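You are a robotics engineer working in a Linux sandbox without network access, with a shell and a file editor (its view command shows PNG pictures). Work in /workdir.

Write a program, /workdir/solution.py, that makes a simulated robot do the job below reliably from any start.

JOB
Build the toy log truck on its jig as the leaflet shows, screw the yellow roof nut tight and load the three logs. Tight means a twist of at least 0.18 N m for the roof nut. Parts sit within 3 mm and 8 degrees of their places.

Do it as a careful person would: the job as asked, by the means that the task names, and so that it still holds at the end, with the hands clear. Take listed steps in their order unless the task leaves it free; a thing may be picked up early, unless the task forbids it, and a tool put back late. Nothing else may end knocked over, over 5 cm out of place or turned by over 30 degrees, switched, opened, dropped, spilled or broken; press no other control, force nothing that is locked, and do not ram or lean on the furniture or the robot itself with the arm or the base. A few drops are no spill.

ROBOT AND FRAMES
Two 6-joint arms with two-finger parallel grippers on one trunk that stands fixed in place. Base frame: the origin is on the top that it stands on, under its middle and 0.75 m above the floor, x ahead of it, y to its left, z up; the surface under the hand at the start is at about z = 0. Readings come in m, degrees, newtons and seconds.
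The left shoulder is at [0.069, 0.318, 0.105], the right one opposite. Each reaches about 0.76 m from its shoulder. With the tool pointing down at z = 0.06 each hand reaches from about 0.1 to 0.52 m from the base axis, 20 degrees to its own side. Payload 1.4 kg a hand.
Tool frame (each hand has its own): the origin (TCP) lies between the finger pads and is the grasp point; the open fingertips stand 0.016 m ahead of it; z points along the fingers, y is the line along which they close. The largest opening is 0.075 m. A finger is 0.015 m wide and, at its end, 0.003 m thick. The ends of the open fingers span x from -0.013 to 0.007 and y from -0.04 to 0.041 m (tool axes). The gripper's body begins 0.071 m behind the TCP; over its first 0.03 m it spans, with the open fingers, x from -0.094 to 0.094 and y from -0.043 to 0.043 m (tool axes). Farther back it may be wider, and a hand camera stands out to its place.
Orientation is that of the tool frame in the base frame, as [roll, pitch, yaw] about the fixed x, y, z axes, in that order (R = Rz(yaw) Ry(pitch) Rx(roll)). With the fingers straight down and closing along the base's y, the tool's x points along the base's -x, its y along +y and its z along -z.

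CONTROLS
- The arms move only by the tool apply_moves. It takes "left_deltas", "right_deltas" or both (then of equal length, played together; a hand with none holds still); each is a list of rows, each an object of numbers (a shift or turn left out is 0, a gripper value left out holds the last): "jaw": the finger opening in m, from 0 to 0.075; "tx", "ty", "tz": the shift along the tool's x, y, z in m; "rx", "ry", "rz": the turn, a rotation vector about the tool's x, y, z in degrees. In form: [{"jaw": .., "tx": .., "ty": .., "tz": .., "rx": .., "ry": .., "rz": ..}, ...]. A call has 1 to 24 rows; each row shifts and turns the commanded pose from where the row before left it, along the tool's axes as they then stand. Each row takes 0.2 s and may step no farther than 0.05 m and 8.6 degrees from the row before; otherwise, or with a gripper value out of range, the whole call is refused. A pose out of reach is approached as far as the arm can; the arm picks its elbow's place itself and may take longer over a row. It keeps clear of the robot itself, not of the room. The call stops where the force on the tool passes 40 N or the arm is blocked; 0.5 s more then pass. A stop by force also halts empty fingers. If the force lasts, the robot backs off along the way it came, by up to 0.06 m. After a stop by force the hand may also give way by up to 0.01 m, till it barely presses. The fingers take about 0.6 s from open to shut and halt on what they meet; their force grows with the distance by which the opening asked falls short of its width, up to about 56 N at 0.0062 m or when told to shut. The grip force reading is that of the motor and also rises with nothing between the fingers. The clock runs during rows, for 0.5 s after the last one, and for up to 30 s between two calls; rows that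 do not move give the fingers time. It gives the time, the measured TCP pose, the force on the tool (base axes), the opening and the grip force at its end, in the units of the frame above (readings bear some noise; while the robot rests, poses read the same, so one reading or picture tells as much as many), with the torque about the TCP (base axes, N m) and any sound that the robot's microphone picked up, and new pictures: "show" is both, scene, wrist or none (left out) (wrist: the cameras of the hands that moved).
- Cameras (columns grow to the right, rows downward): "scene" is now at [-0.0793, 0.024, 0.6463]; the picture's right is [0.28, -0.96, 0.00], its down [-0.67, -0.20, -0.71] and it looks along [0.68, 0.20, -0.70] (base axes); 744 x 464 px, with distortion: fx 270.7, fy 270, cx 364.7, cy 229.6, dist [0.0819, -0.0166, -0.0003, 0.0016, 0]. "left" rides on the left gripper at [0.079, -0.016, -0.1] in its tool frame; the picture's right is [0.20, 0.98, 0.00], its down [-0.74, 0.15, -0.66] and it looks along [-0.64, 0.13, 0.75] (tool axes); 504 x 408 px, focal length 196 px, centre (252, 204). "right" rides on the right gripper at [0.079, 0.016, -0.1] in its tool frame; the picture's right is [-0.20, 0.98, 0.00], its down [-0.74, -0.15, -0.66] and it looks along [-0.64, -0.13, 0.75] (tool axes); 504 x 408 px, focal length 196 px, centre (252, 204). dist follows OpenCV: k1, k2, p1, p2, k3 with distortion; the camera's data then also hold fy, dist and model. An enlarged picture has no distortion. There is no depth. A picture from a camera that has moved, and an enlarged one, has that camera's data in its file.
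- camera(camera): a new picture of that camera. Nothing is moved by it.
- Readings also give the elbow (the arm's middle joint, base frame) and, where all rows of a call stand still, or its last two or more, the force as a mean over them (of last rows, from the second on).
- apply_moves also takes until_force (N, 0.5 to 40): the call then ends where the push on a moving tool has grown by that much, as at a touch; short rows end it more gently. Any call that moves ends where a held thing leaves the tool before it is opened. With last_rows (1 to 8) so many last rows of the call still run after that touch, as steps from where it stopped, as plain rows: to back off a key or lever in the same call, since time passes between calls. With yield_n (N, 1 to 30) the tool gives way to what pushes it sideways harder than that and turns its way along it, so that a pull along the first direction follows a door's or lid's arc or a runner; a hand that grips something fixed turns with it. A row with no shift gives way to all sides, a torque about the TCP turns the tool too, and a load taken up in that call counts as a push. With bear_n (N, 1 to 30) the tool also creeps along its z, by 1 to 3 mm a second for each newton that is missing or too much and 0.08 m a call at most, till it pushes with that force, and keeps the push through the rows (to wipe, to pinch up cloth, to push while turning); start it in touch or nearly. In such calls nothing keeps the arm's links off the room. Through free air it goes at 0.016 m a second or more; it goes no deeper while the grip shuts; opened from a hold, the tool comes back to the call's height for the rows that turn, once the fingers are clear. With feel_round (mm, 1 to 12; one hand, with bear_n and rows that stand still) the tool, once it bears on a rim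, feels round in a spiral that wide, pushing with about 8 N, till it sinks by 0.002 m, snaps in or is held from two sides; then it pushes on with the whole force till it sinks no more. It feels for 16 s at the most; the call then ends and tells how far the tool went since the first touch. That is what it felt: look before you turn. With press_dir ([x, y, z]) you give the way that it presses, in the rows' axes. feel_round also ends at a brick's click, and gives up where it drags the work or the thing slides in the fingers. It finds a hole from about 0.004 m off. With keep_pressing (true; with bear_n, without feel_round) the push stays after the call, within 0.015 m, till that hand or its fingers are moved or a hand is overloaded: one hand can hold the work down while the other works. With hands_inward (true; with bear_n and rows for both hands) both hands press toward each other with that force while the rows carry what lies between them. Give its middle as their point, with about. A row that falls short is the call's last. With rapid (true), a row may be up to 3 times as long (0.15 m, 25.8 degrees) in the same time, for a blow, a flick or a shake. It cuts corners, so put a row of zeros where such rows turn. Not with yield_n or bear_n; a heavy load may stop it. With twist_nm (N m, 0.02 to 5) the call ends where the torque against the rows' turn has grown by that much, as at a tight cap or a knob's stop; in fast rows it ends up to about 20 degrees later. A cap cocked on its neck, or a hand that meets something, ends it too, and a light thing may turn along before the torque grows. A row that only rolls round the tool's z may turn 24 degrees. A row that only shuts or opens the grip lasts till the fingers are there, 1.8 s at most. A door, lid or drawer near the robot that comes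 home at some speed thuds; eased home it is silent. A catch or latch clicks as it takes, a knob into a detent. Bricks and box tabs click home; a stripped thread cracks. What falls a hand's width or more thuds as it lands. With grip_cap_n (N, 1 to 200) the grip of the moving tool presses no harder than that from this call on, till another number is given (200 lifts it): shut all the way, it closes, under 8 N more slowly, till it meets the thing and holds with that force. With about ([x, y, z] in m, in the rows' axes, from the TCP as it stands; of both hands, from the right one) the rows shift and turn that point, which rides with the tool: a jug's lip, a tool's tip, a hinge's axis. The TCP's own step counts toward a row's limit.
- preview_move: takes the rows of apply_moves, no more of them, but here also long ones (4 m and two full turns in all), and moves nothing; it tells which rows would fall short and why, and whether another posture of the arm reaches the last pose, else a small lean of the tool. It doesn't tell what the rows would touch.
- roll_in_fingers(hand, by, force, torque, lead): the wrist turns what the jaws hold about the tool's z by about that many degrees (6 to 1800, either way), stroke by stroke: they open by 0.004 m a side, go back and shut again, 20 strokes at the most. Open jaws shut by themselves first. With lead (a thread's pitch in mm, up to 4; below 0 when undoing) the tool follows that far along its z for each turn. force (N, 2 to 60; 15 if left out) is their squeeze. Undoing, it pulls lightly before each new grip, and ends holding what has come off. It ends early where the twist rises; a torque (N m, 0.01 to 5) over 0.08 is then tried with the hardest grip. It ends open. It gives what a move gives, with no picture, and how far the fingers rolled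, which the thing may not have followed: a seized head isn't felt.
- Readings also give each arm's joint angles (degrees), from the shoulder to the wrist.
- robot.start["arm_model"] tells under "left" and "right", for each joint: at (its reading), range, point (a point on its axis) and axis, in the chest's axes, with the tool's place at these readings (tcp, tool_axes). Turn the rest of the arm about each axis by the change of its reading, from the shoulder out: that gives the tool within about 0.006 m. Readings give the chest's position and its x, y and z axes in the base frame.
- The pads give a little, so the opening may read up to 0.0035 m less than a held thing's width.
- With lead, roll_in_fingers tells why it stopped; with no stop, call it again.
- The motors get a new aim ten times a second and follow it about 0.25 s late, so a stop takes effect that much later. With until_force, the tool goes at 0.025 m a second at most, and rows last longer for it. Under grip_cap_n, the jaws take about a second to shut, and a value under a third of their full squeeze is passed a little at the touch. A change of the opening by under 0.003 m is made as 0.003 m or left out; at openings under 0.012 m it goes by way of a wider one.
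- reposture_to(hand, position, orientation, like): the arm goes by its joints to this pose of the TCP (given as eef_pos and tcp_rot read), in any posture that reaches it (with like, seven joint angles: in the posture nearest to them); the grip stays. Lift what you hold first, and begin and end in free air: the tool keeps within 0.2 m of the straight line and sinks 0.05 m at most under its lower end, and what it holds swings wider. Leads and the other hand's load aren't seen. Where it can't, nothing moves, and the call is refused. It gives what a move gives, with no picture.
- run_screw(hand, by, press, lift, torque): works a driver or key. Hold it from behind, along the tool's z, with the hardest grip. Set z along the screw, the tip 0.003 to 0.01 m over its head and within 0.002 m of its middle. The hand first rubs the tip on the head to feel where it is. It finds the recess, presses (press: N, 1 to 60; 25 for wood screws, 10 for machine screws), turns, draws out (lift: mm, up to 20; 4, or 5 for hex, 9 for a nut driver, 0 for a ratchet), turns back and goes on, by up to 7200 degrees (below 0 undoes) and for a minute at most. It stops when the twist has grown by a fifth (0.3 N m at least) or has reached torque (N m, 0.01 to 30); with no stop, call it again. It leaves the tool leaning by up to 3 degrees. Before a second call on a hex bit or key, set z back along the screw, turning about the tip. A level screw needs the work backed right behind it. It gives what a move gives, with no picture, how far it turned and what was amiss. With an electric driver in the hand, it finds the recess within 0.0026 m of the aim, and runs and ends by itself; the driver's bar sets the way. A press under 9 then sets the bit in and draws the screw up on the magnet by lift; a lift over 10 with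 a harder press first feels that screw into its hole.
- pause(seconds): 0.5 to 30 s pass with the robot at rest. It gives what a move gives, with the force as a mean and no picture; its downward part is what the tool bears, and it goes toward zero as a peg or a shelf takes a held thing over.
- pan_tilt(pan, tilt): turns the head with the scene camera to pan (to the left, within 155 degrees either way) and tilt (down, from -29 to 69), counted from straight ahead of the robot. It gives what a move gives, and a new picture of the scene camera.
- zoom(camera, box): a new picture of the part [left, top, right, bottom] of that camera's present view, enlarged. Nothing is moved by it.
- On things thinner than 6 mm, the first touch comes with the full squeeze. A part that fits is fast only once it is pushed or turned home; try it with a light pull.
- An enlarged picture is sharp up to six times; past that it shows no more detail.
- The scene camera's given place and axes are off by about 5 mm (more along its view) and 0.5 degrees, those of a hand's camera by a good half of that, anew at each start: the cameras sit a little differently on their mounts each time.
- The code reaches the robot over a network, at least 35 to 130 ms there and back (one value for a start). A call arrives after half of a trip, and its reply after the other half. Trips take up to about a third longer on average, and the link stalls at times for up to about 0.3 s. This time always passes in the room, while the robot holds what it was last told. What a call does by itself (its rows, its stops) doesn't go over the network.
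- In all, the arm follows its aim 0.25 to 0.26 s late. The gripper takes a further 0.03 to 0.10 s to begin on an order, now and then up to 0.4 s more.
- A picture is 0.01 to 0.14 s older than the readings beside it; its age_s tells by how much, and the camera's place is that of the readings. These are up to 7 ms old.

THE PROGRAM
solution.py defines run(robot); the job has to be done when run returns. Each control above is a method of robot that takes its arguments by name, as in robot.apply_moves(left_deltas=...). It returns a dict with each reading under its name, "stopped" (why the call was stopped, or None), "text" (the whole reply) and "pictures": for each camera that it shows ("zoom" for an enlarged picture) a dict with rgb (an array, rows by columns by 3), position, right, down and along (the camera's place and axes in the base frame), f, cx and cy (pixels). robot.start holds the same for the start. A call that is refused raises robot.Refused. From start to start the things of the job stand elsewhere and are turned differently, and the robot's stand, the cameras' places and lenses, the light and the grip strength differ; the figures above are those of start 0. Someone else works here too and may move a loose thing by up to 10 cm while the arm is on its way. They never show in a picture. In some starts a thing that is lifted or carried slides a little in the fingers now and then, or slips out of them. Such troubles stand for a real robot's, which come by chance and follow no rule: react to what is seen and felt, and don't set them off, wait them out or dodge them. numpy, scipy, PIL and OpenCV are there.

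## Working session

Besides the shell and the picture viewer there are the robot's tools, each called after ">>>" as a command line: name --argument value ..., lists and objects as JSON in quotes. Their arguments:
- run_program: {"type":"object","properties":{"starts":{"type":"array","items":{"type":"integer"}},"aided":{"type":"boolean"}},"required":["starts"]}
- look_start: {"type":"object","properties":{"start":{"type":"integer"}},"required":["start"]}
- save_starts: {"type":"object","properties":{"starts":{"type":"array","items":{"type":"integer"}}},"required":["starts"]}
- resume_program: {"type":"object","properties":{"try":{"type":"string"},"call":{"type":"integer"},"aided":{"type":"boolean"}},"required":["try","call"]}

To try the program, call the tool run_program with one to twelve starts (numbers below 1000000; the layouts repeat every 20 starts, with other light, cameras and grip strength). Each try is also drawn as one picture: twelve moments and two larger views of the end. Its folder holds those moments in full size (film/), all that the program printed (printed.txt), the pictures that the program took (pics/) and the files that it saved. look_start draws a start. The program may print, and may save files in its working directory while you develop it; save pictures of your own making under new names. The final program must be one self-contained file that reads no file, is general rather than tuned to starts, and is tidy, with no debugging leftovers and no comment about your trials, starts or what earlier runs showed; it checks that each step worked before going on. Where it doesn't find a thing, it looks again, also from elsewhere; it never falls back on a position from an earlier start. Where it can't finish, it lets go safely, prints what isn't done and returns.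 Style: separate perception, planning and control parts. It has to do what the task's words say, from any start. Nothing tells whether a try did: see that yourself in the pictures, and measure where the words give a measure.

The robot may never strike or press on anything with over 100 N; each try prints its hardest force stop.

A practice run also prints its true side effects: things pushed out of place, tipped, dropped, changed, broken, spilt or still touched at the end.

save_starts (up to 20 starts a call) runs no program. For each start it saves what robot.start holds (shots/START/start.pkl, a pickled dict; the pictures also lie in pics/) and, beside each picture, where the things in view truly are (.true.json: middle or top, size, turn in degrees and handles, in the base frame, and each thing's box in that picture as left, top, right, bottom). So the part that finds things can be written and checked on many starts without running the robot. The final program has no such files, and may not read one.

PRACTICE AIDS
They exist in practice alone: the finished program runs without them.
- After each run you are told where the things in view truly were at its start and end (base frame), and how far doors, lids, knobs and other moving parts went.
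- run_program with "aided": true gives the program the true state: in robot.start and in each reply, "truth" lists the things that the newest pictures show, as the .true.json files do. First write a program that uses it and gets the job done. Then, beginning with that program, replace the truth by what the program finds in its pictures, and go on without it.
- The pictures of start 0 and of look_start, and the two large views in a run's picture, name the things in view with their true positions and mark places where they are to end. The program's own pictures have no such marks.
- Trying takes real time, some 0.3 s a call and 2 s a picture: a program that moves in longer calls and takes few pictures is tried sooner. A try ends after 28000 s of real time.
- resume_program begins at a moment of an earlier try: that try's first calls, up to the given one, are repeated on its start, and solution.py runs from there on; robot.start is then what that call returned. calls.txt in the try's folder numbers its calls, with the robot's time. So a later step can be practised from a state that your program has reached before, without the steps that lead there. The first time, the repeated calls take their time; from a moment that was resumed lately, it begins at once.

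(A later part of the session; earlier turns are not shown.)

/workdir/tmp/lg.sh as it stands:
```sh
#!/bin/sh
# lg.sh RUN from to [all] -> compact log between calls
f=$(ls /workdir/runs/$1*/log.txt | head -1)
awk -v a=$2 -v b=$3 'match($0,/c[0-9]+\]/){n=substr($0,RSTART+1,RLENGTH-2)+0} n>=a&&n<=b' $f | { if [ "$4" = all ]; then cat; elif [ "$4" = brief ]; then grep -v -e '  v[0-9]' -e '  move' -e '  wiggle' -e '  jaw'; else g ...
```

>>> run_program --starts '[9,11,12,13,14,15,16,17,18,19]'

```text
start 9: the program ran to its end; ended at 1025 s after 940 calls; force stops 0; side effects: none; picture: runs/031_start9/film.png
truly, at the start (base frame, m): wheel set middle [0.262, 0.529, 0.035], turned -90.0 degrees; wheel set middle [0.262, 0.614, 0.035], turned -90.0 degrees; wheel set middle [0.262, 0.699, 0.035], turned -90.0 degrees; truck deck middle [0.377, 0.631, 0.019], turned -90.0 degrees; truck cab middle [0.451, 0.337, 0.043], turned 78.0 degrees; truck hood middle [0.472, 0.631, 0.025], turned -90.0 degrees; cab roof middle [0.475, 0.748, 0.019], turned -172.0 degrees; exhaust stack middle [0.468, 0.273, 0.033], turned -108.0 degrees; load stake middle [0.247, 0.08, 0.039], turned -90.0 degrees; load stake middle [0.297, 0.08, 0.039], turned -90.0 degrees; load stake middle [0.347, 0.08, 0.039], turned -90.0 degrees; load stake middle [0.397, 0.08, 0.039], turned -90.0 degrees; toy log middle [0.267, -0.032, 0.02], turned -158.0 degrees; toy log middle [0.337, -0.032, 0.02], turned -158.0 degrees; toy log middle [0.407, -0.032, 0.02], turned -157.0 degrees; roof nut middle [0.222, 0.026, 0.022], turned 23.0 degrees
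truly, at the end (base frame, m): wheel set middle [0.346, 0.425, 0.036], turned -92.0 degrees; wheel set middle [0.344, 0.365, 0.036], turned -92.0 degrees; wheel set middle [0.34, 0.24, 0.036], turned 88.0 degrees; truck deck middle [0.343, 0.331, 0.051], turned -92.0 degrees; truck cab middle [0.341, 0.29, 0.091], turned -2.0 degrees; truck hood middle [0.34, 0.233, 0.073], turned -92.0 degrees; cab roof middle [0.341, 0.29, 0.118], turned 178.0 degrees; exhaust stack middle [0.34, 0.24, 0.097], turned -153.0 degrees; load stake middle [0.368, 0.351, 0.074], turned -32.0 degrees; load stake middle [0.321, 0.353, 0.074], turned -33.0 degrees; load stake middle [0.371, 0.435, 0.074], turned -21.0 degrees; load stake middle [0.324, 0.437, 0.074], turned 24.0 degrees; toy log middle [0.335, 0.395, 0.068], turned -2.0 degrees; toy log middle [0.346, 0.394, 0.083], turned 178.0 degrees; roof nut middle [0.342, 0.29, 0.137], turned 44.0 degrees; truck chassis middle [0.343, 0.332, 0.08], turned -92.0 degrees
c354 roof: the roof slid in the fingers
c360 roof: the roof slid in the fingers
The truck is built, its roof nut is tight and the logs are loaded.
cpu 211s wall 1785s calls 940 pics 498

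start 11: the program ran to its end; ended at 442 s after 388 calls; force stops 0; side effects: none; picture: runs/031_start11/film.png
truly, at the start (base frame, m): wheel set middle [0.262, 0.529, 0.035], turned -90.0 degrees; wheel set middle [0.262, 0.614, 0.035], turned -90.0 degrees; wheel set middle [0.262, 0.699, 0.035], turned -90.0 degrees; truck deck middle [0.377, 0.631, 0.019], turned -90.0 degrees; truck cab middle [0.489, 0.546, 0.043], turned -32.0 degrees; truck hood middle [0.484, 0.447, 0.025], turned -178.0 degrees; cab roof middle [0.48, 0.656, 0.019], turned -35.0 degrees; exhaust stack middle [0.494, 0.025, 0.033], turned -28.0 degrees; load stake middle [0.247, 0.08, 0.039], turned -90.0 degrees; load stake middle [0.297, 0.08, 0.039], turned -90.0 degrees; load stake middle [0.347, 0.08, 0.039], turned -90.0 degrees; load stake middle [0.397, 0.08, 0.039], turned -90.0 degrees; toy log middle [0.267, -0.032, 0.02], turned -157.0 degrees; toy log middle [0.337, -0.032, 0.02], turned -157.0 degrees; toy log middle [0.407, -0.032, 0.02], turned -156.0 degrees; roof nut middle [0.324, -0.129, 0.022], turned -113.0 degrees
truly, at the end (base frame, m): wheel set middle [0.343, 0.426, 0.036], turned -90.0 degrees; wheel set middle [0.343, 0.365, 0.036], turned -90.0 degrees; wheel set middle [0.343, 0.241, 0.036], turned 90.0 degrees; truck deck middle [0.342, 0.332, 0.051], turned -90.0 degrees; truck cab middle [0.342, 0.29, 0.091], turned -91.0 degrees; truck hood middle [0.342, 0.233, 0.073], turned -90.0 degrees; cab roof middle [0.342, 0.29, 0.119], turned -91.0 degrees; exhaust stack middle [0.494, 0.025, 0.033], turned -28.0 degrees; load stake middle [0.247, 0.08, 0.039], turned -90.0 degrees; load stake middle [0.297, 0.08, 0.039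], turned -90.0 degrees; load stake middle [0.347, 0.08, 0.039], turned -90.0 degrees; load stake middle [0.397, 0.08, 0.039], turned -90.0 degrees; toy log middle [0.267, -0.032, 0.02], turned 174.0 degrees; toy log middle [0.337, -0.032, 0.02], turned 165.0 degrees; toy log middle [0.407, -0.032, 0.02], turned 5.0 degrees; roof nut middle [0.324, -0.129, 0.022], turned -113.0 degrees
c362 roof nut: no way is found to bring the roof nut from where it is to its place
c365 roof nut: no way is found to bring the roof nut from where it is to its place
c368 roof nut: no way is found to bring the roof nut from where it is to its place
c370 roof nut: no way is found to bring the roof nut from where it is to its place
c372 roof nut: no way is found to bring the roof nut from where it is to its place
c374 roof nut: no way is found to bring the roof nut from where it is to its place
c376 roof nut: no way is found to bring the roof nut from where it is to its place
c378 roof nut: no way is found to bring the roof nut from where it is to its place
c380 roof nut: no way is found to bring the roof nut from where it is to its place
c382 roof nut: no way is found to bring the roof nut from where it is to its place
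c384 roof nut: no way is found to bring the roof nut from where it is to its place
c386 roof nut: no way is found to bring the roof nut from where it is to its place
Stopped: the roof nut could not be put in its place
Not done: roof nut, exhaust stack, stake 1, stake 2, stake 3, stake 4, log 1, log 2, log 3.
cpu 159s wall 854s calls 388 pics 214

start 12: the program ran to its end; ended at 1109 s after 974 calls; force stops 0; side effects: none; picture: runs/031_start12/film.png
truly, at the start (base frame, m): wheel set middle [0.262, 0.529, 0.035], turned -90.0 degrees; wheel set middle [0.262, 0.614, 0.035], turned -90.0 degrees; wheel set middle [0.262, 0.699, 0.035], turned -90.0 degrees; truck deck middle [0.377, 0.631, 0.019], turned -90.0 degrees; truck cab middle [0.425, 0.346, 0.043], turned -44.0 degrees; truck hood middle [0.45, 0.432, 0.025], turned 171.0 degrees; cab roof middle [0.462, 0.623, 0.019], turned 169.0 degrees; exhaust stack middle [0.549, 0.243, 0.008], turned 90.0 degrees; load stake middle [0.247, 0.08, 0.039], turned -90.0 degrees; load stake middle [0.297, 0.08, 0.039], turned -90.0 degrees; load stake middle [0.347, 0.08, 0.039], turned -90.0 degrees; load stake middle [0.397, 0.08, 0.039], turned -90.0 degrees; toy log middle [0.267, -0.032, 0.02], turned -148.0 degrees; toy log middle [0.337, -0.032, 0.02], turned -147.0 degrees; toy log middle [0.407, -0.032, 0.02], turned -144.0 degrees; roof nut middle [0.244, 0.36, 0.022], turned -108.0 degrees
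truly, at the end (base frame, m): wheel set middle [0.346, 0.425, 0.036], turned -92.0 degrees; wheel set middle [0.344, 0.365, 0.036], turned -92.0 degrees; wheel set middle [0.341, 0.24, 0.036], turned 88.0 degrees; truck deck middle [0.344, 0.331, 0.051], turned -92.0 degrees; truck cab middle [0.341, 0.29, 0.091], turned -2.0 degrees; truck hood middle [0.34, 0.233, 0.073], turned -91.0 degrees; cab roof middle [0.341, 0.29, 0.118], turned 88.0 degrees; exhaust stack middle [0.34, 0.241, 0.097], turned 91.0 degrees; load stake middle [0.369, 0.351, 0.074], turned -42.0 degrees; load stake middle [0.321, 0.353, 0.074], turned -44.0 degrees; load stake middle [0.371, 0.435, 0.074], turned -31.0 degrees; load stake middle [0.323, 0.437, 0.074], turned -26.0 degrees; toy log middle [0.335, 0.395, 0.068], turned -2.0 degrees; toy log middle [0.346, 0.395, 0.083], turned -2.0 degrees; roof nut middle [0.342, 0.29, 0.137], turned -152.0 degrees; truck chassis middle [0.343, 0.332, 0.08], turned -92.0 degrees
c163 deck: the arm was stopped (stopped in row 6 (left hand): the held thing left the tool; the commanded pose is now the measured one)
The truck is built, its roof nut is tight and the logs are loaded.
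cpu 239s wall 1876s calls 974 pics 519

start 13: the program ran to its end; ended at 1099 s after 1031 calls; force stops 0; side effects: none; picture: runs/031_start13/film.png
truly, at the start (base frame, m): wheel set middle [0.262, 0.529, 0.035], turned -90.0 degrees; wheel set middle [0.262, 0.614, 0.035], turned -90.0 degrees; wheel set middle [0.262, 0.699, 0.035], turned -90.0 degrees; truck deck middle [0.377, 0.631, 0.019], turned -90.0 degrees; truck cab middle [0.474, 0.433, 0.043], turned -56.0 degrees; truck hood middle [0.464, 0.557, 0.025], turned -151.0 degrees; cab roof middle [0.472, 0.732, 0.019], turned -90.0 degrees; exhaust stack middle [0.523, 0.069, 0.033], turned 126.0 degrees; load stake middle [0.247, 0.08, 0.039], turned -90.0 degrees; load stake middle [0.297, 0.08, 0.039], turned -90.0 degrees; load stake middle [0.347, 0.08, 0.039], turned -90.0 degrees; load stake middle [0.397, 0.08, 0.039], turned -90.0 degrees; toy log middle [0.267, -0.032, 0.02], turned -155.0 degrees; toy log middle [0.337, -0.032, 0.02], turned -155.0 degrees; toy log middle [0.407, -0.032, 0.02], turned -153.0 degrees; roof nut middle [0.16, 0.217, 0.011], turned 82.0 degrees
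truly, at the end (base frame, m): wheel set middle [0.346, 0.424, 0.036], turned -92.0 degrees; wheel set middle [0.344, 0.365, 0.036], turned -92.0 degrees; wheel set middle [0.34, 0.24, 0.036], turned 88.0 degrees; truck deck middle [0.343, 0.331, 0.051], turned -92.0 degrees; truck cab middle [0.341, 0.29, 0.091], turned -93.0 degrees; truck hood middle [0.339, 0.232, 0.073], turned -91.0 degrees; cab roof middle [0.341, 0.29, 0.118], turned 177.0 degrees; exhaust stack middle [0.339, 0.239, 0.097], turned -173.0 degrees; load stake middle [0.367, 0.351, 0.074], turned -54.0 degrees; load stake middle [0.32, 0.353, 0.074], turned -54.0 degrees; load stake middle [0.37, 0.435, 0.074], turned -35.0 degrees; load stake middle [0.323, 0.437, 0.074], turned -27.0 degrees; toy log middle [0.335, 0.395, 0.068], turned -2.0 degrees; toy log middle [0.345, 0.393, 0.083], turned 179.0 degrees; roof nut middle [0.342, 0.29, 0.137], turned 65.0 degrees; truck chassis middle [0.343, 0.332, 0.08], turned -92.0 degrees
c606 exhaust stack: the fingers met something on their way to the exhaust stack
The truck is built, its roof nut is tight and the logs are loaded.
cpu 215s wall 1847s calls 1031 pics 543

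start 14: the program ran to its end; ended at 1091 s after 1059 calls; force stops 0; side effects: none; picture: runs/031_start14/film.png
truly, at the start (base frame, m): wheel set middle [0.262, 0.529, 0.035], turned -90.0 degrees; wheel set middle [0.262, 0.614, 0.035], turned -90.0 degrees; wheel set middle [0.262, 0.699, 0.035], turned -90.0 degrees; truck deck middle [0.377, 0.631, 0.019], turned -90.0 degrees; truck cab middle [0.483, 0.522, 0.043], turned 158.0 degrees; truck hood middle [0.472, 0.631, 0.025], turned -90.0 degrees; cab roof middle [0.483, 0.713, 0.019], turned -52.0 degrees; exhaust stack middle [0.356, 0.143, 0.033], turned -69.0 degrees; load stake middle [0.247, 0.08, 0.039], turned -90.0 degrees; load stake middle [0.297, 0.08, 0.039], turned -90.0 degrees; load stake middle [0.347, 0.08, 0.039], turned -90.0 degrees; load stake middle [0.397, 0.08, 0.039], turned -90.0 degrees; toy log middle [0.267, -0.032, 0.02], turned -155.0 degrees; toy log middle [0.337, -0.032, 0.02], turned -155.0 degrees; toy log middle [0.407, -0.032, 0.02], turned -154.0 degrees; roof nut middle [0.254, 0.227, 0.022], turned -69.0 degrees
truly, at the end (base frame, m): wheel set middle [0.344, 0.426, 0.036], turned -91.0 degrees; wheel set middle [0.342, 0.365, 0.036], turned -91.0 degrees; wheel set middle [0.341, 0.241, 0.036], turned 89.0 degrees; truck deck middle [0.342, 0.331, 0.051], turned -91.0 degrees; truck cab middle [0.341, 0.291, 0.091], turned 89.0 degrees; truck hood middle [0.341, 0.233, 0.073], turned -92.0 degrees; cab roof middle [0.341, 0.291, 0.118], turned -91.0 degrees; exhaust stack middle [0.341, 0.241, 0.097], turned -37.0 degrees; load stake middle [0.366, 0.352, 0.074], turned -51.0 degrees; load stake middle [0.32, 0.353, 0.074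], turned -53.0 degrees; load stake middle [0.368, 0.436, 0.074], turned -40.0 degrees; load stake middle [0.322, 0.437, 0.074], turned -23.0 degrees; toy log middle [0.334, 0.395, 0.068], turned -1.0 degrees; toy log middle [0.343, 0.394, 0.083], turned -1.0 degrees; roof nut middle [0.341, 0.291, 0.137], turned -4.0 degrees; truck chassis middle [0.342, 0.333, 0.08], turned -91.0 degrees
The truck is built, its roof nut is tight and the logs are loaded.
cpu 237s wall 1875s calls 1059 pics 565

start 15: the program ran to its end; ended at 1250 s after 1205 calls; force stops 0; side effects: none; picture: runs/031_start15/film.png
truly, at the start (base frame, m): wheel set middle [0.262, 0.529, 0.035], turned -90.0 degrees; wheel set middle [0.262, 0.614, 0.035], turned -90.0 degrees; wheel set middle [0.262, 0.699, 0.035], turned -90.0 degrees; truck deck middle [0.377, 0.631, 0.019], turned -90.0 degrees; truck cab middle [0.423, 0.446, 0.043], turned 121.0 degrees; truck hood middle [0.473, 0.604, 0.025], turned -11.0 degrees; cab roof middle [0.472, 0.732, 0.019], turned -90.0 degrees; exhaust stack middle [0.535, 0.167, 0.022], turned -67.0 degrees; load stake middle [0.247, 0.08, 0.039], turned -90.0 degrees; load stake middle [0.297, 0.08, 0.039], turned -90.0 degrees; load stake middle [0.347, 0.08, 0.039], turned -90.0 degrees; load stake middle [0.397, 0.08, 0.039], turned -90.0 degrees; toy log middle [0.267, -0.032, 0.02], turned -140.0 degrees; toy log middle [0.337, -0.032, 0.02], turned -139.0 degrees; toy log middle [0.407, -0.032, 0.02], turned -137.0 degrees; roof nut middle [0.179, 0.439, 0.022], turned 164.0 degrees
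truly, at the end (base frame, m): wheel set middle [0.346, 0.425, 0.036], turned -92.0 degrees; wheel set middle [0.344, 0.365, 0.036], turned -92.0 degrees; wheel set middle [0.34, 0.24, 0.036], turned 88.0 degrees; truck deck middle [0.343, 0.331, 0.051], turned -92.0 degrees; truck cab middle [0.341, 0.291, 0.091], turned -3.0 degrees; truck hood middle [0.339, 0.233, 0.073], turned -92.0 degrees; cab roof middle [0.341, 0.291, 0.118], turned 177.0 degrees; exhaust stack middle [0.339, 0.241, 0.097], turned -52.0 degrees; load stake middle [0.367, 0.351, 0.074], turned 1.0 degrees; load stake middle [0.32, 0.353, 0.074], turned -3.0 degrees; load stake middle [0.37, 0.435, 0.074], turned -25.0 degrees; load stake middle [0.323, 0.437, 0.074], turned -26.0 degrees; toy log middle [0.335, 0.394, 0.068], turned -2.0 degrees; toy log middle [0.345, 0.394, 0.083], turned 179.0 degrees; roof nut middle [0.342, 0.29, 0.137], turned -2.0 degrees; truck chassis middle [0.343, 0.332, 0.08], turned -92.0 degrees
c272 hood: the hood lies otherwise than it seemed
c527 roof: the roof slid in the fingers
c543 roof: the roof slid in the fingers
The truck is built, its roof nut is tight and the logs are loaded.
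cpu 274s wall 2164s calls 1205 pics 668

start 16: the program ran to its end; ended at 1161 s after 1034 calls; force stops 0; side effects: none; picture: runs/031_start16/film.png
truly, at the start (base frame, m): wheel set middle [0.262, 0.529, 0.035], turned -90.0 degrees; wheel set middle [0.262, 0.614, 0.035], turned -90.0 degrees; wheel set middle [0.262, 0.699, 0.035], turned -90.0 degrees; truck deck middle [0.377, 0.631, 0.019], turned -90.0 degrees; truck cab middle [0.457, 0.464, 0.043], turned 79.0 degrees; truck hood middle [0.468, 0.569, 0.025], turned -128.0 degrees; cab roof middle [0.455, 0.728, 0.019], turned 176.0 degrees; exhaust stack middle [0.436, 0.223, 0.033], turned -162.0 degrees; load stake middle [0.247, 0.08, 0.039], turned -90.0 degrees; load stake middle [0.297, 0.08, 0.039], turned -90.0 degrees; load stake middle [0.347, 0.08, 0.039], turned -90.0 degrees; load stake middle [0.397, 0.08, 0.039], turned -90.0 degrees; toy log middle [0.267, -0.032, 0.02], turned -150.0 degrees; toy log middle [0.337, -0.032, 0.02], turned -150.0 degrees; toy log middle [0.407, -0.032, 0.02], turned -148.0 degrees; roof nut middle [0.164, -0.042, 0.017], turned -78.0 degrees
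truly, at the end (base frame, m): wheel set middle [0.345, 0.425, 0.036], turned -92.0 degrees; wheel set middle [0.344, 0.365, 0.036], turned -92.0 degrees; wheel set middle [0.339, 0.24, 0.036], turned 88.0 degrees; truck deck middle [0.343, 0.331, 0.051], turned -92.0 degrees; truck cab middle [0.341, 0.29, 0.091], turned 87.0 degrees; truck hood middle [0.339, 0.232, 0.073], turned -90.0 degrees; cab roof middle [0.341, 0.29, 0.118], turned 87.0 degrees; exhaust stack middle [0.339, 0.24, 0.097], turned 116.0 degrees; load stake middle [0.367, 0.352, 0.074], turned -40.0 degrees; load stake middle [0.32, 0.353, 0.074], turned -52.0 degrees; load stake middle [0.37, 0.436, 0.074], turned 15.0 degrees; load stake middle [0.323, 0.437, 0.074], turned -83.0 degrees; toy log middle [0.335, 0.395, 0.068], turned -2.0 degrees; toy log middle [0.345, 0.395, 0.083], turned -2.0 degrees; roof nut middle [0.342, 0.29, 0.137], turned 62.0 degrees; truck chassis middle [0.343, 0.332, 0.08], turned -92.0 degrees
c301 hood: the hood does not sit in its place
The truck is built, its roof nut is tight and the logs are loaded.
cpu 228s wall 1938s calls 1034 pics 543

start 17: the program ran to its end; ended at 1161 s after 1108 calls; force stops 0; side effects: none; picture: runs/031_start17/film.png
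truly, at the start (base frame, m): wheel set middle [0.262, 0.529, 0.035], turned -90.0 degrees; wheel set middle [0.262, 0.614, 0.035], turned -90.0 degrees; wheel set middle [0.262, 0.699, 0.035], turned -90.0 degrees; truck deck middle [0.386, 0.684, 0.019], turned 92.0 degrees; truck cab middle [0.485, 0.324, 0.043], turned -2.0 degrees; truck hood middle [0.45, 0.424, 0.025], turned 87.0 degrees; cab roof middle [0.489, 0.651, 0.019], turned 26.0 degrees; exhaust stack middle [0.532, 0.24, 0.022], turned -173.0 degrees; load stake middle [0.247, 0.08, 0.039], turned -90.0 degrees; load stake middle [0.297, 0.08, 0.039], turned -90.0 degrees; load stake middle [0.347, 0.08, 0.039], turned -90.0 degrees; load stake middle [0.397, 0.08, 0.039], turned -90.0 degrees; toy log middle [0.267, -0.032, 0.02], turned -158.0 degrees; toy log middle [0.337, -0.032, 0.02], turned -158.0 degrees; toy log middle [0.407, -0.032, 0.02], turned -157.0 degrees; roof nut middle [0.312, 0.158, 0.022], turned 98.0 degrees
truly, at the end (base frame, m): wheel set middle [0.343, 0.426, 0.036], turned -91.0 degrees; wheel set middle [0.343, 0.366, 0.036], turned -91.0 degrees; wheel set middle [0.341, 0.241, 0.036], turned 89.0 degrees; truck deck middle [0.342, 0.332, 0.051], turned -91.0 degrees; truck cab middle [0.341, 0.291, 0.091], turned -1.0 degrees; truck hood middle [0.341, 0.233, 0.073], turned -91.0 degrees; cab roof middle [0.341, 0.291, 0.118], turned -1.0 degrees; exhaust stack middle [0.342, 0.241, 0.097], turned -174.0 degrees; load stake middle [0.366, 0.353, 0.074], turned -52.0 degrees; load stake middle [0.318, 0.353, 0.074], turned -21.0 degrees; load stake middle [0.367, 0.437, 0.074], turned -32.0 degrees; load stake middle [0.319, 0.437, 0.074], turned -34.0 degrees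; toy log middle [0.333, 0.396, 0.068], turned -1.0 degrees; toy log middle [0.343, 0.395, 0.083], turned -1.0 degrees; roof nut middle [0.342, 0.291, 0.137], turned 100.0 degrees; truck chassis middle [0.342, 0.333, 0.08], turned -91.0 degrees
c681 exhaust stack: the exhaust stack slid in the fingers
c1039 log 3: the fingers met something on their way to the log
The truck is built, its roof nut is tight and the logs are loaded.
cpu 234s wall 2038s calls 1108 pics 594

start 18: the program ran to its end; ended at 1357 s after 1079 calls; force stops 0; side effects: none; picture: runs/031_start18/film.png
truly, at the start (base frame, m): wheel set middle [0.262, 0.529, 0.035], turned -90.0 degrees; wheel set middle [0.262, 0.614, 0.035], turned -90.0 degrees; wheel set middle [0.262, 0.699, 0.035], turned -90.0 degrees; truck deck middle [0.377, 0.631, 0.019], turned -90.0 degrees; truck cab middle [0.424, 0.428, 0.043], turned 112.0 degrees; truck hood middle [0.472, 0.631, 0.025], turned -90.0 degrees; cab roof middle [0.454, 0.749, 0.019], turned -4.0 degrees; exhaust stack middle [0.52, 0.09, 0.033], turned -25.0 degrees; load stake middle [0.247, 0.08, 0.039], turned -90.0 degrees; load stake middle [0.297, 0.08, 0.039], turned -90.0 degrees; load stake middle [0.347, 0.08, 0.039], turned -90.0 degrees; load stake middle [0.397, 0.08, 0.039], turned -90.0 degrees; toy log middle [0.267, -0.032, 0.02], turned -151.0 degrees; toy log middle [0.337, -0.032, 0.02], turned -151.0 degrees; toy log middle [0.407, -0.032, 0.02], turned -149.0 degrees; roof nut middle [0.243, 0.385, 0.022], turned -31.0 degrees
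truly, at the end (base frame, m): wheel set middle [0.345, 0.425, 0.036], turned -92.0 degrees; wheel set middle [0.344, 0.365, 0.036], turned -92.0 degrees; wheel set middle [0.34, 0.241, 0.036], turned 88.0 degrees; truck deck middle [0.343, 0.332, 0.051], turned -92.0 degrees; truck cab middle [0.341, 0.29, 0.091], turned 88.0 degrees; truck hood middle [0.34, 0.233, 0.073], turned -91.0 degrees; cab roof middle [0.341, 0.29, 0.118], turned -92.0 degrees; exhaust stack middle [0.34, 0.241, 0.097], turned 15.0 degrees; load stake middle [0.368, 0.352, 0.074], turned -38.0 degrees; load stake middle [0.32, 0.353, 0.074], turned -44.0 degrees; load stake middle [0.37, 0.436, 0.074], turned -26.0 degrees; load stake middle [0.323, 0.437, 0.074], turned -23.0 degrees; toy log middle [0.335, 0.396, 0.068], turned -2.0 degrees; toy log middle [0.345, 0.395, 0.083], turned 174.0 degrees; roof nut middle [0.342, 0.29, 0.137], turned -173.0 degrees; truck chassis middle [0.343, 0.332, 0.08], turned -92.0 degrees
c393 roof: the roof slid in the fingers
c404 roof: the roof slid in the fingers
c1043 rear wheel set: no way is found to bring the rear wheel set from where it is to its place
c1046 rear wheel set: no way is found to bring the rear wheel set from where it is to its place
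c1049 rear wheel set: no way is found to bring the rear wheel set from where it is to its place
c1052 rear wheel set: no way is found to bring the rear wheel set from where it is to its place
c1055 rear wheel set: no way is found to bring the rear wheel set from where it is to its place
c1058 rear wheel set: no way is found to bring the rear wheel set from where it is to its place
c1061 rear wheel set: no way is found to bring the rear wheel set from where it is to its place
c1064 rear wheel set: no way is found to bring the rear wheel set from where it is to its place
c1067 rear wheel set: no way is found to bring the rear wheel set from where it is to its place
c1070 rear wheel set: no way is found to bring the rear wheel set from where it is to its place
c1073 rear wheel set: no way is found to bring the rear wheel set from where it is to its place
c1076 rear wheel set: no way is found to bring the rear wheel set from where it is to its place
Stopped: the rear wheel set could not be put in its place
Not done: rear wheel set.
cpu 476s wall 2303s calls 1079 pics 576

start 19: the program ran to its end; ended at 1065 s after 971 calls; force stops 0; side effects: none; picture: runs/031_start19/film.png
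truly, at the start (base frame, m): wheel set middle [0.262, 0.529, 0.035], turned -90.0 degrees; wheel set middle [0.262, 0.614, 0.035], turned -90.0 degrees; wheel set middle [0.262, 0.699, 0.035], turned -90.0 degrees; truck deck middle [0.377, 0.631, 0.019], turned -90.0 degrees; truck cab middle [0.488, 0.611, 0.043], turned -23.0 degrees; truck hood middle [0.481, 0.338, 0.025], turned -172.0 degrees; cab roof middle [0.471, 0.709, 0.019], turned -20.0 degrees; exhaust stack middle [0.442, 0.046, 0.033], turned -90.0 degrees; load stake middle [0.247, 0.08, 0.039], turned -90.0 degrees; load stake middle [0.297, 0.08, 0.039], turned -90.0 degrees; load stake middle [0.347, 0.08, 0.039], turned -90.0 degrees; load stake middle [0.397, 0.08, 0.039], turned -90.0 degrees; toy log middle [0.267, -0.032, 0.02], turned -153.0 degrees; toy log middle [0.337, -0.032, 0.02], turned -153.0 degrees; toy log middle [0.407, -0.032, 0.02], turned -152.0 degrees; roof nut middle [0.258, 0.173, 0.022], turned 149.0 degrees
truly, at the end (base frame, m): wheel set middle [0.346, 0.425, 0.036], turned -92.0 degrees; wheel set middle [0.345, 0.364, 0.036], turned -92.0 degrees; wheel set middle [0.341, 0.239, 0.036], turned 88.0 degrees; truck deck middle [0.344, 0.331, 0.051], turned -92.0 degrees; truck cab middle [0.342, 0.289, 0.091], turned -92.0 degrees; truck hood middle [0.34, 0.232, 0.073], turned -92.0 degrees; cab roof middle [0.341, 0.289, 0.118], turned -91.0 degrees; exhaust stack middle [0.34, 0.24, 0.097], turned 87.0 degrees; load stake middle [0.367, 0.351, 0.074], turned -51.0 degrees; load stake middle [0.321, 0.352, 0.074], turned -49.0 degrees; load stake middle [0.37, 0.435, 0.074], turned -32.0 degrees; load stake middle [0.324, 0.436, 0.074], turned -36.0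 degrees; toy log middle [0.336, 0.394, 0.068], turned -2.0 degrees; toy log middle [0.345, 0.393, 0.083], turned 179.0 degrees; roof nut middle [0.342, 0.29, 0.137], turned 151.0 degrees; truck chassis middle [0.343, 0.332, 0.08], turned -92.0 degrees
c323 roof: the roof lies otherwise than it seemed
The truck is built, its roof nut is tight and the logs are loaded.
cpu 212s wall 1780s calls 971 pics 516
```

```bash
cd /workdir; cp -r src backup/src_031; W=200 sh tmp/lg.sh 031_start11 358 366 all | tail -9; echo; W=260 sh tmp/lg.sh 031_start18 1030 1043 all | grep -v "\] [a-z ]* \[.*yaw" | tail -16
```

```text
c362] RECOVER True
c363] jaw 0.071 0.0708
c364] move 4 (335,291,206) face -1 lean 31 miss [0.7,0.2,0.8,0,0,0] F [-0.8,0.7,-1.1] 
c364] ===== roof nut cpu 122 wall 755
c365] v203 scene f2180 log 0.90/159 d0.1,0.0; log 0.30/142 d0.1,0.0; roof 0.77/95 d0,0.1; mat 0.57/84 d0.1,0.0
c365] examine scene True yaw -2
c365] MISHAP in transfer no way is found to bring the roof nut from where it is to its place
c365] RECOVER True
c366] jaw 0.075 0.0748

c1035] CHECK True log 3 [-0.3,0.3,0,0,0,0.1]
c1036] move 45 (142,620,211) face 75 lean 20 miss [3.8,-1.6,-1.4,-0.4,-0.1,-0.3] F [-0.7,-2.0,-1.5] 
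c1037] v558 left f687 
c1038] v559 scene f1508 log 0.83/117 d0.3,0.0; log 0.49/78 d0.1,0.0; wheel 0.72/180 d0.1,0.0; deck 0.86/211 d0,0.0; roof 0.79/34 d0,0.0; exhau 0.76/78 d0,0.0; roof 0.68/237 d0,0.0; hood 0.51/245 d0,0.0; stake 0.71/44 d0.2,0.1; stake 0.54/35 d0.2,0.0; wheel 0.1
c1038] forget wheel set [346. 433. 36.] True
c1038] stand [-1.4,1.3,-0.6,0,-0.6,0] errors [-0.2,-0.2,-0.2,-0.4,0.9,-3.1,0,1.8,0.9,1.6,2.9,0.1]
c1038] ===== rear wheel set cpu 207 wall 1874
c1042] v560 scene f545 chass 0.54/46 d0,0.0; log 0.56/42 d0,0.0; log 0.53/28 d0,0.0; wheel 0.65/67 d0,0.0
c1042] v561 scene f682 chass 0.51/44 d0,0.0; log 0.60/52 d0,0.0; log 0.51/36 d0,0.0; wheel 0.69/80 d0,0.0
c1042] v562 scene f820 chass 0.54/42 d0,0.0; log 0.61/63 d0,0.0; log 0.48/42 d0,0.0; wheel 0.72/97 d0,0.0
c1042] v563 scene f962 log 0.73/73 d0,0.0; log 0.53/49 d0,0.0; chass 0.50/53 d0,0.0; wheel 0.72/113 d0,0.0
c1042] found wheel set [344. 433. 35.] [ 1. -0.02 -0. ]
c1043] v564 scene f1664 log 0.84/126 d0.1,0.0; log 0.45/89 d0,0.0; wheel 0.74/195 d0,0.0; wheel 0.76/214 d0,0.1
c1043] examine scene True yaw 176
c1043] MISHAP in transfer no way is found to bring the rear wheel set from where it is to its place
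c1043] RECOVER True
```

```bash
cd /workdir; for r in 9 12 13 14 15 16 17 18 19; do echo "== $r: $(grep JUMP runs/031_start$r/log.txt | sed -E 's/^\[ *[0-9.]+ //; s/JUMP //; s/, /,/g' | tr '\n' ' ' | cut -c1-420)"; done; W=170 sh tmp/lg.sh 031_start9 349 361 all | grep -v "move 1 "
```

```text
== 9: c354] [-0.6,-0.1,-6.2,-0.2,15.2,-0.0] c360] [-1.1,0.0,5.8,0.2,-16.5,0.0] c733] [-3.8,-0.2,-0.8,0.2,-0.6,-0.6] 
== 12: c258] [-0.2,1.3,-2.8,-0.1,0.7,-0.1] c772] [-5.9,-0.3,-1.1,0.2,-0.8,-0.2] 
== 13: c599] [-3.3,0.9,3.3,-0.0,-0.1,-0.1] c600] [-1.5,0.4,1.5,0.0,-0.1,0.6] c609] [-0.1,-2.1,0.1,0.0,0.6,1.0] c612] [-2.5,-3.3,2.1,0.0,-0.1,0.1] c798] [-5.7,-0.3,-1.1,0.2,-0.7,-0.2] 
== 14: c823] [-5.6,-0.2,-1.2,0.3,-0.7,-1.0] 
== 15: c401] [0.1,1.0,-1.6,-1.1,-0.1,0.2] c527] [-0.6,-0.3,-5.9,-0.2,14.9,-0.8] c543] [-1.6,0.3,6.5,-0.6,-14.8,0.7] c916] [-3.1,-0.2,-0.6,0.2,-0.4,-0.2] c959] [-6.0,-0.4,-1.2,0.2,-0.8,0.7] 
== 16: c278] [-0.3,0.4,-4.8,-1.0,1.8,0.8] 
== 17: c851] [-5.5,-0.3,-1.0,0.2,-0.8,0.4] 
== 18: c389] [0.2,-1.0,1.6,1.7,0.0,-0.5] c393] [-0.8,0.2,-7.5,-0.6,17.5,0.0] c404] [-2.0,0.1,7.4,0.1,-16.6,0.5] c628] [1.0,1.2,2.8,1.0,-2.2,1.0] c635] [0.0,0.9,2.8,-0.7,0.2,0.3] 
== 19: 
c349] v190 left f196 chass 0.80/25 d2.3,0.4; wheel 0.76/129 d2.3,0.4; wheel 0.64/97 d0.4,0.1; cab 0.82/202 d1.2,0.2; roof 0.57/113 d0.1,0.1
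c349] v191 left f685 roof 0.40/397 d0.2,0.5; cab 0.68/318 d0.2,0.1; chass 0.31/10 d0.1,0.0
c349] v192 scene f1908 wheel 0.80/62 d0.1,0.0; wheel 0.73/109 d0.2,0.0; cab 0.84/231 d0.4,0.1; roof 0.77/59 d1.4,0.3
c349] seat h 22.1 lead 21.1 [0.3,0.6,21.1,0.4,0.8,0] in hand [-1.1,0.1,0.7,-0.4,-0.3,0.1]
c349] gate 0.012099999999999994
c354] v193 left f196 wheel 0.78/148 d0.2,0.1; wheel 0.64/101 d0.4,0.1; cab 0.80/181 d0.3,0.1; roof 0.57/113 d0.6,0.1
c354] v194 left f685 roof 0.33/397 d0.6,0.3; cab 0.61/308 d0.1,0.1
c354] v195 scene f1928 wheel 0.79/71 d0.2,0.0; wheel 0.71/74 d0.2,0.0; cab 0.87/217 d0.1,0.0; roof 0.83/58 d0.2,0.0
c354] JUMP [-0.6,-0.1,-6.2,-0.2,15.2,0]
c354] seat h 15.1 lead 8.2 [-2.0,-0.4,7.9,0.1,16.2,-0.1] in hand [5.2,-0.1,2.0,-0.3,15.8,0]
c354] MISHAP in check_hold the roof slid in the fingers
c354] RECOVER True
c355] jaw 0 0.057
c356] move 23 (327,290,152) face 1 lean 64 miss [0.6,0,1.7,0.2,0.1,0.1] F [1.0,-0.6,0.7] 
c356] ===== roof cpu 118 wall 737
c356] plan HELD (327,289,152) face 1 lean 64 -> (328,289,132) face 0 lean 64 direct w 58 cost 0.0
c360] v196 left f196 wheel 0.76/94 d1.0,0.2; cab 0.78/211 d0.6,0.4; wheel 0.47/16 d0.1,0.1; roof 0.54/85 d0.1,0.1
c360] v197 left f687 roof 0.48/298 d0.1,0.2; cab 0.53/274 d0.2,0.2; chass 0.47/24 d0,0.0
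c360] v198 scene f1908 wheel 0.91/43 d0.1,0.0; cab 0.85/139 d0.1,0.0; roof 0.15/43 d0,0.1
c360] JUMP [-1.1,0,5.8,0.2,-16.5,0]
c360] seat h 22.1 lead 25.6 [-2.0,-0.1,25.2,0.3,-16.3,-0.2] in hand [-6.0,-0.1,-1.6,-0.2,-16.5,0.4]
c360] gate 0.012099999999999994
c360] MISHAP in check_hold the roof slid in the fingers
c360] RECOVER True
c361] jaw 0 0.057
```

```bash
cd /workdir; ls; wc -l src/*.py; ls runs | tail -30; ls backup
```

```text
backup
build.sh
pics
runs
shots
solution.py
src
start0
tmp
   123 src/a_geometry.py
   182 src/b_shapes.py
   300 src/c_edges.py
   284 src/d_parts.py
   107 src/e_detect.py
    92 src/f_kinematics.py
   224 src/g_belief.py
   234 src/h_eyes.py
   307 src/i_planner.py
   105 src/j_arm.py
   448 src/k_job.py
  2406 total
023_start10
023_start9
024_start3
025_start12
025_start2
025_start3
025_start7
026_start16
026_start2
027_start10
027_start2
027_start3
027_start5
027_start6
027_start7
027_start8
027_start9
028_start9
029_start9
030_start9
031_start11
031_start12
031_start13
031_start14
031_start15
031_start16
031_start17
031_start18
031_start19
031_start9
src_031
src_0810
src_0900
src_1000
src_1130
src_1230
src_1320
```

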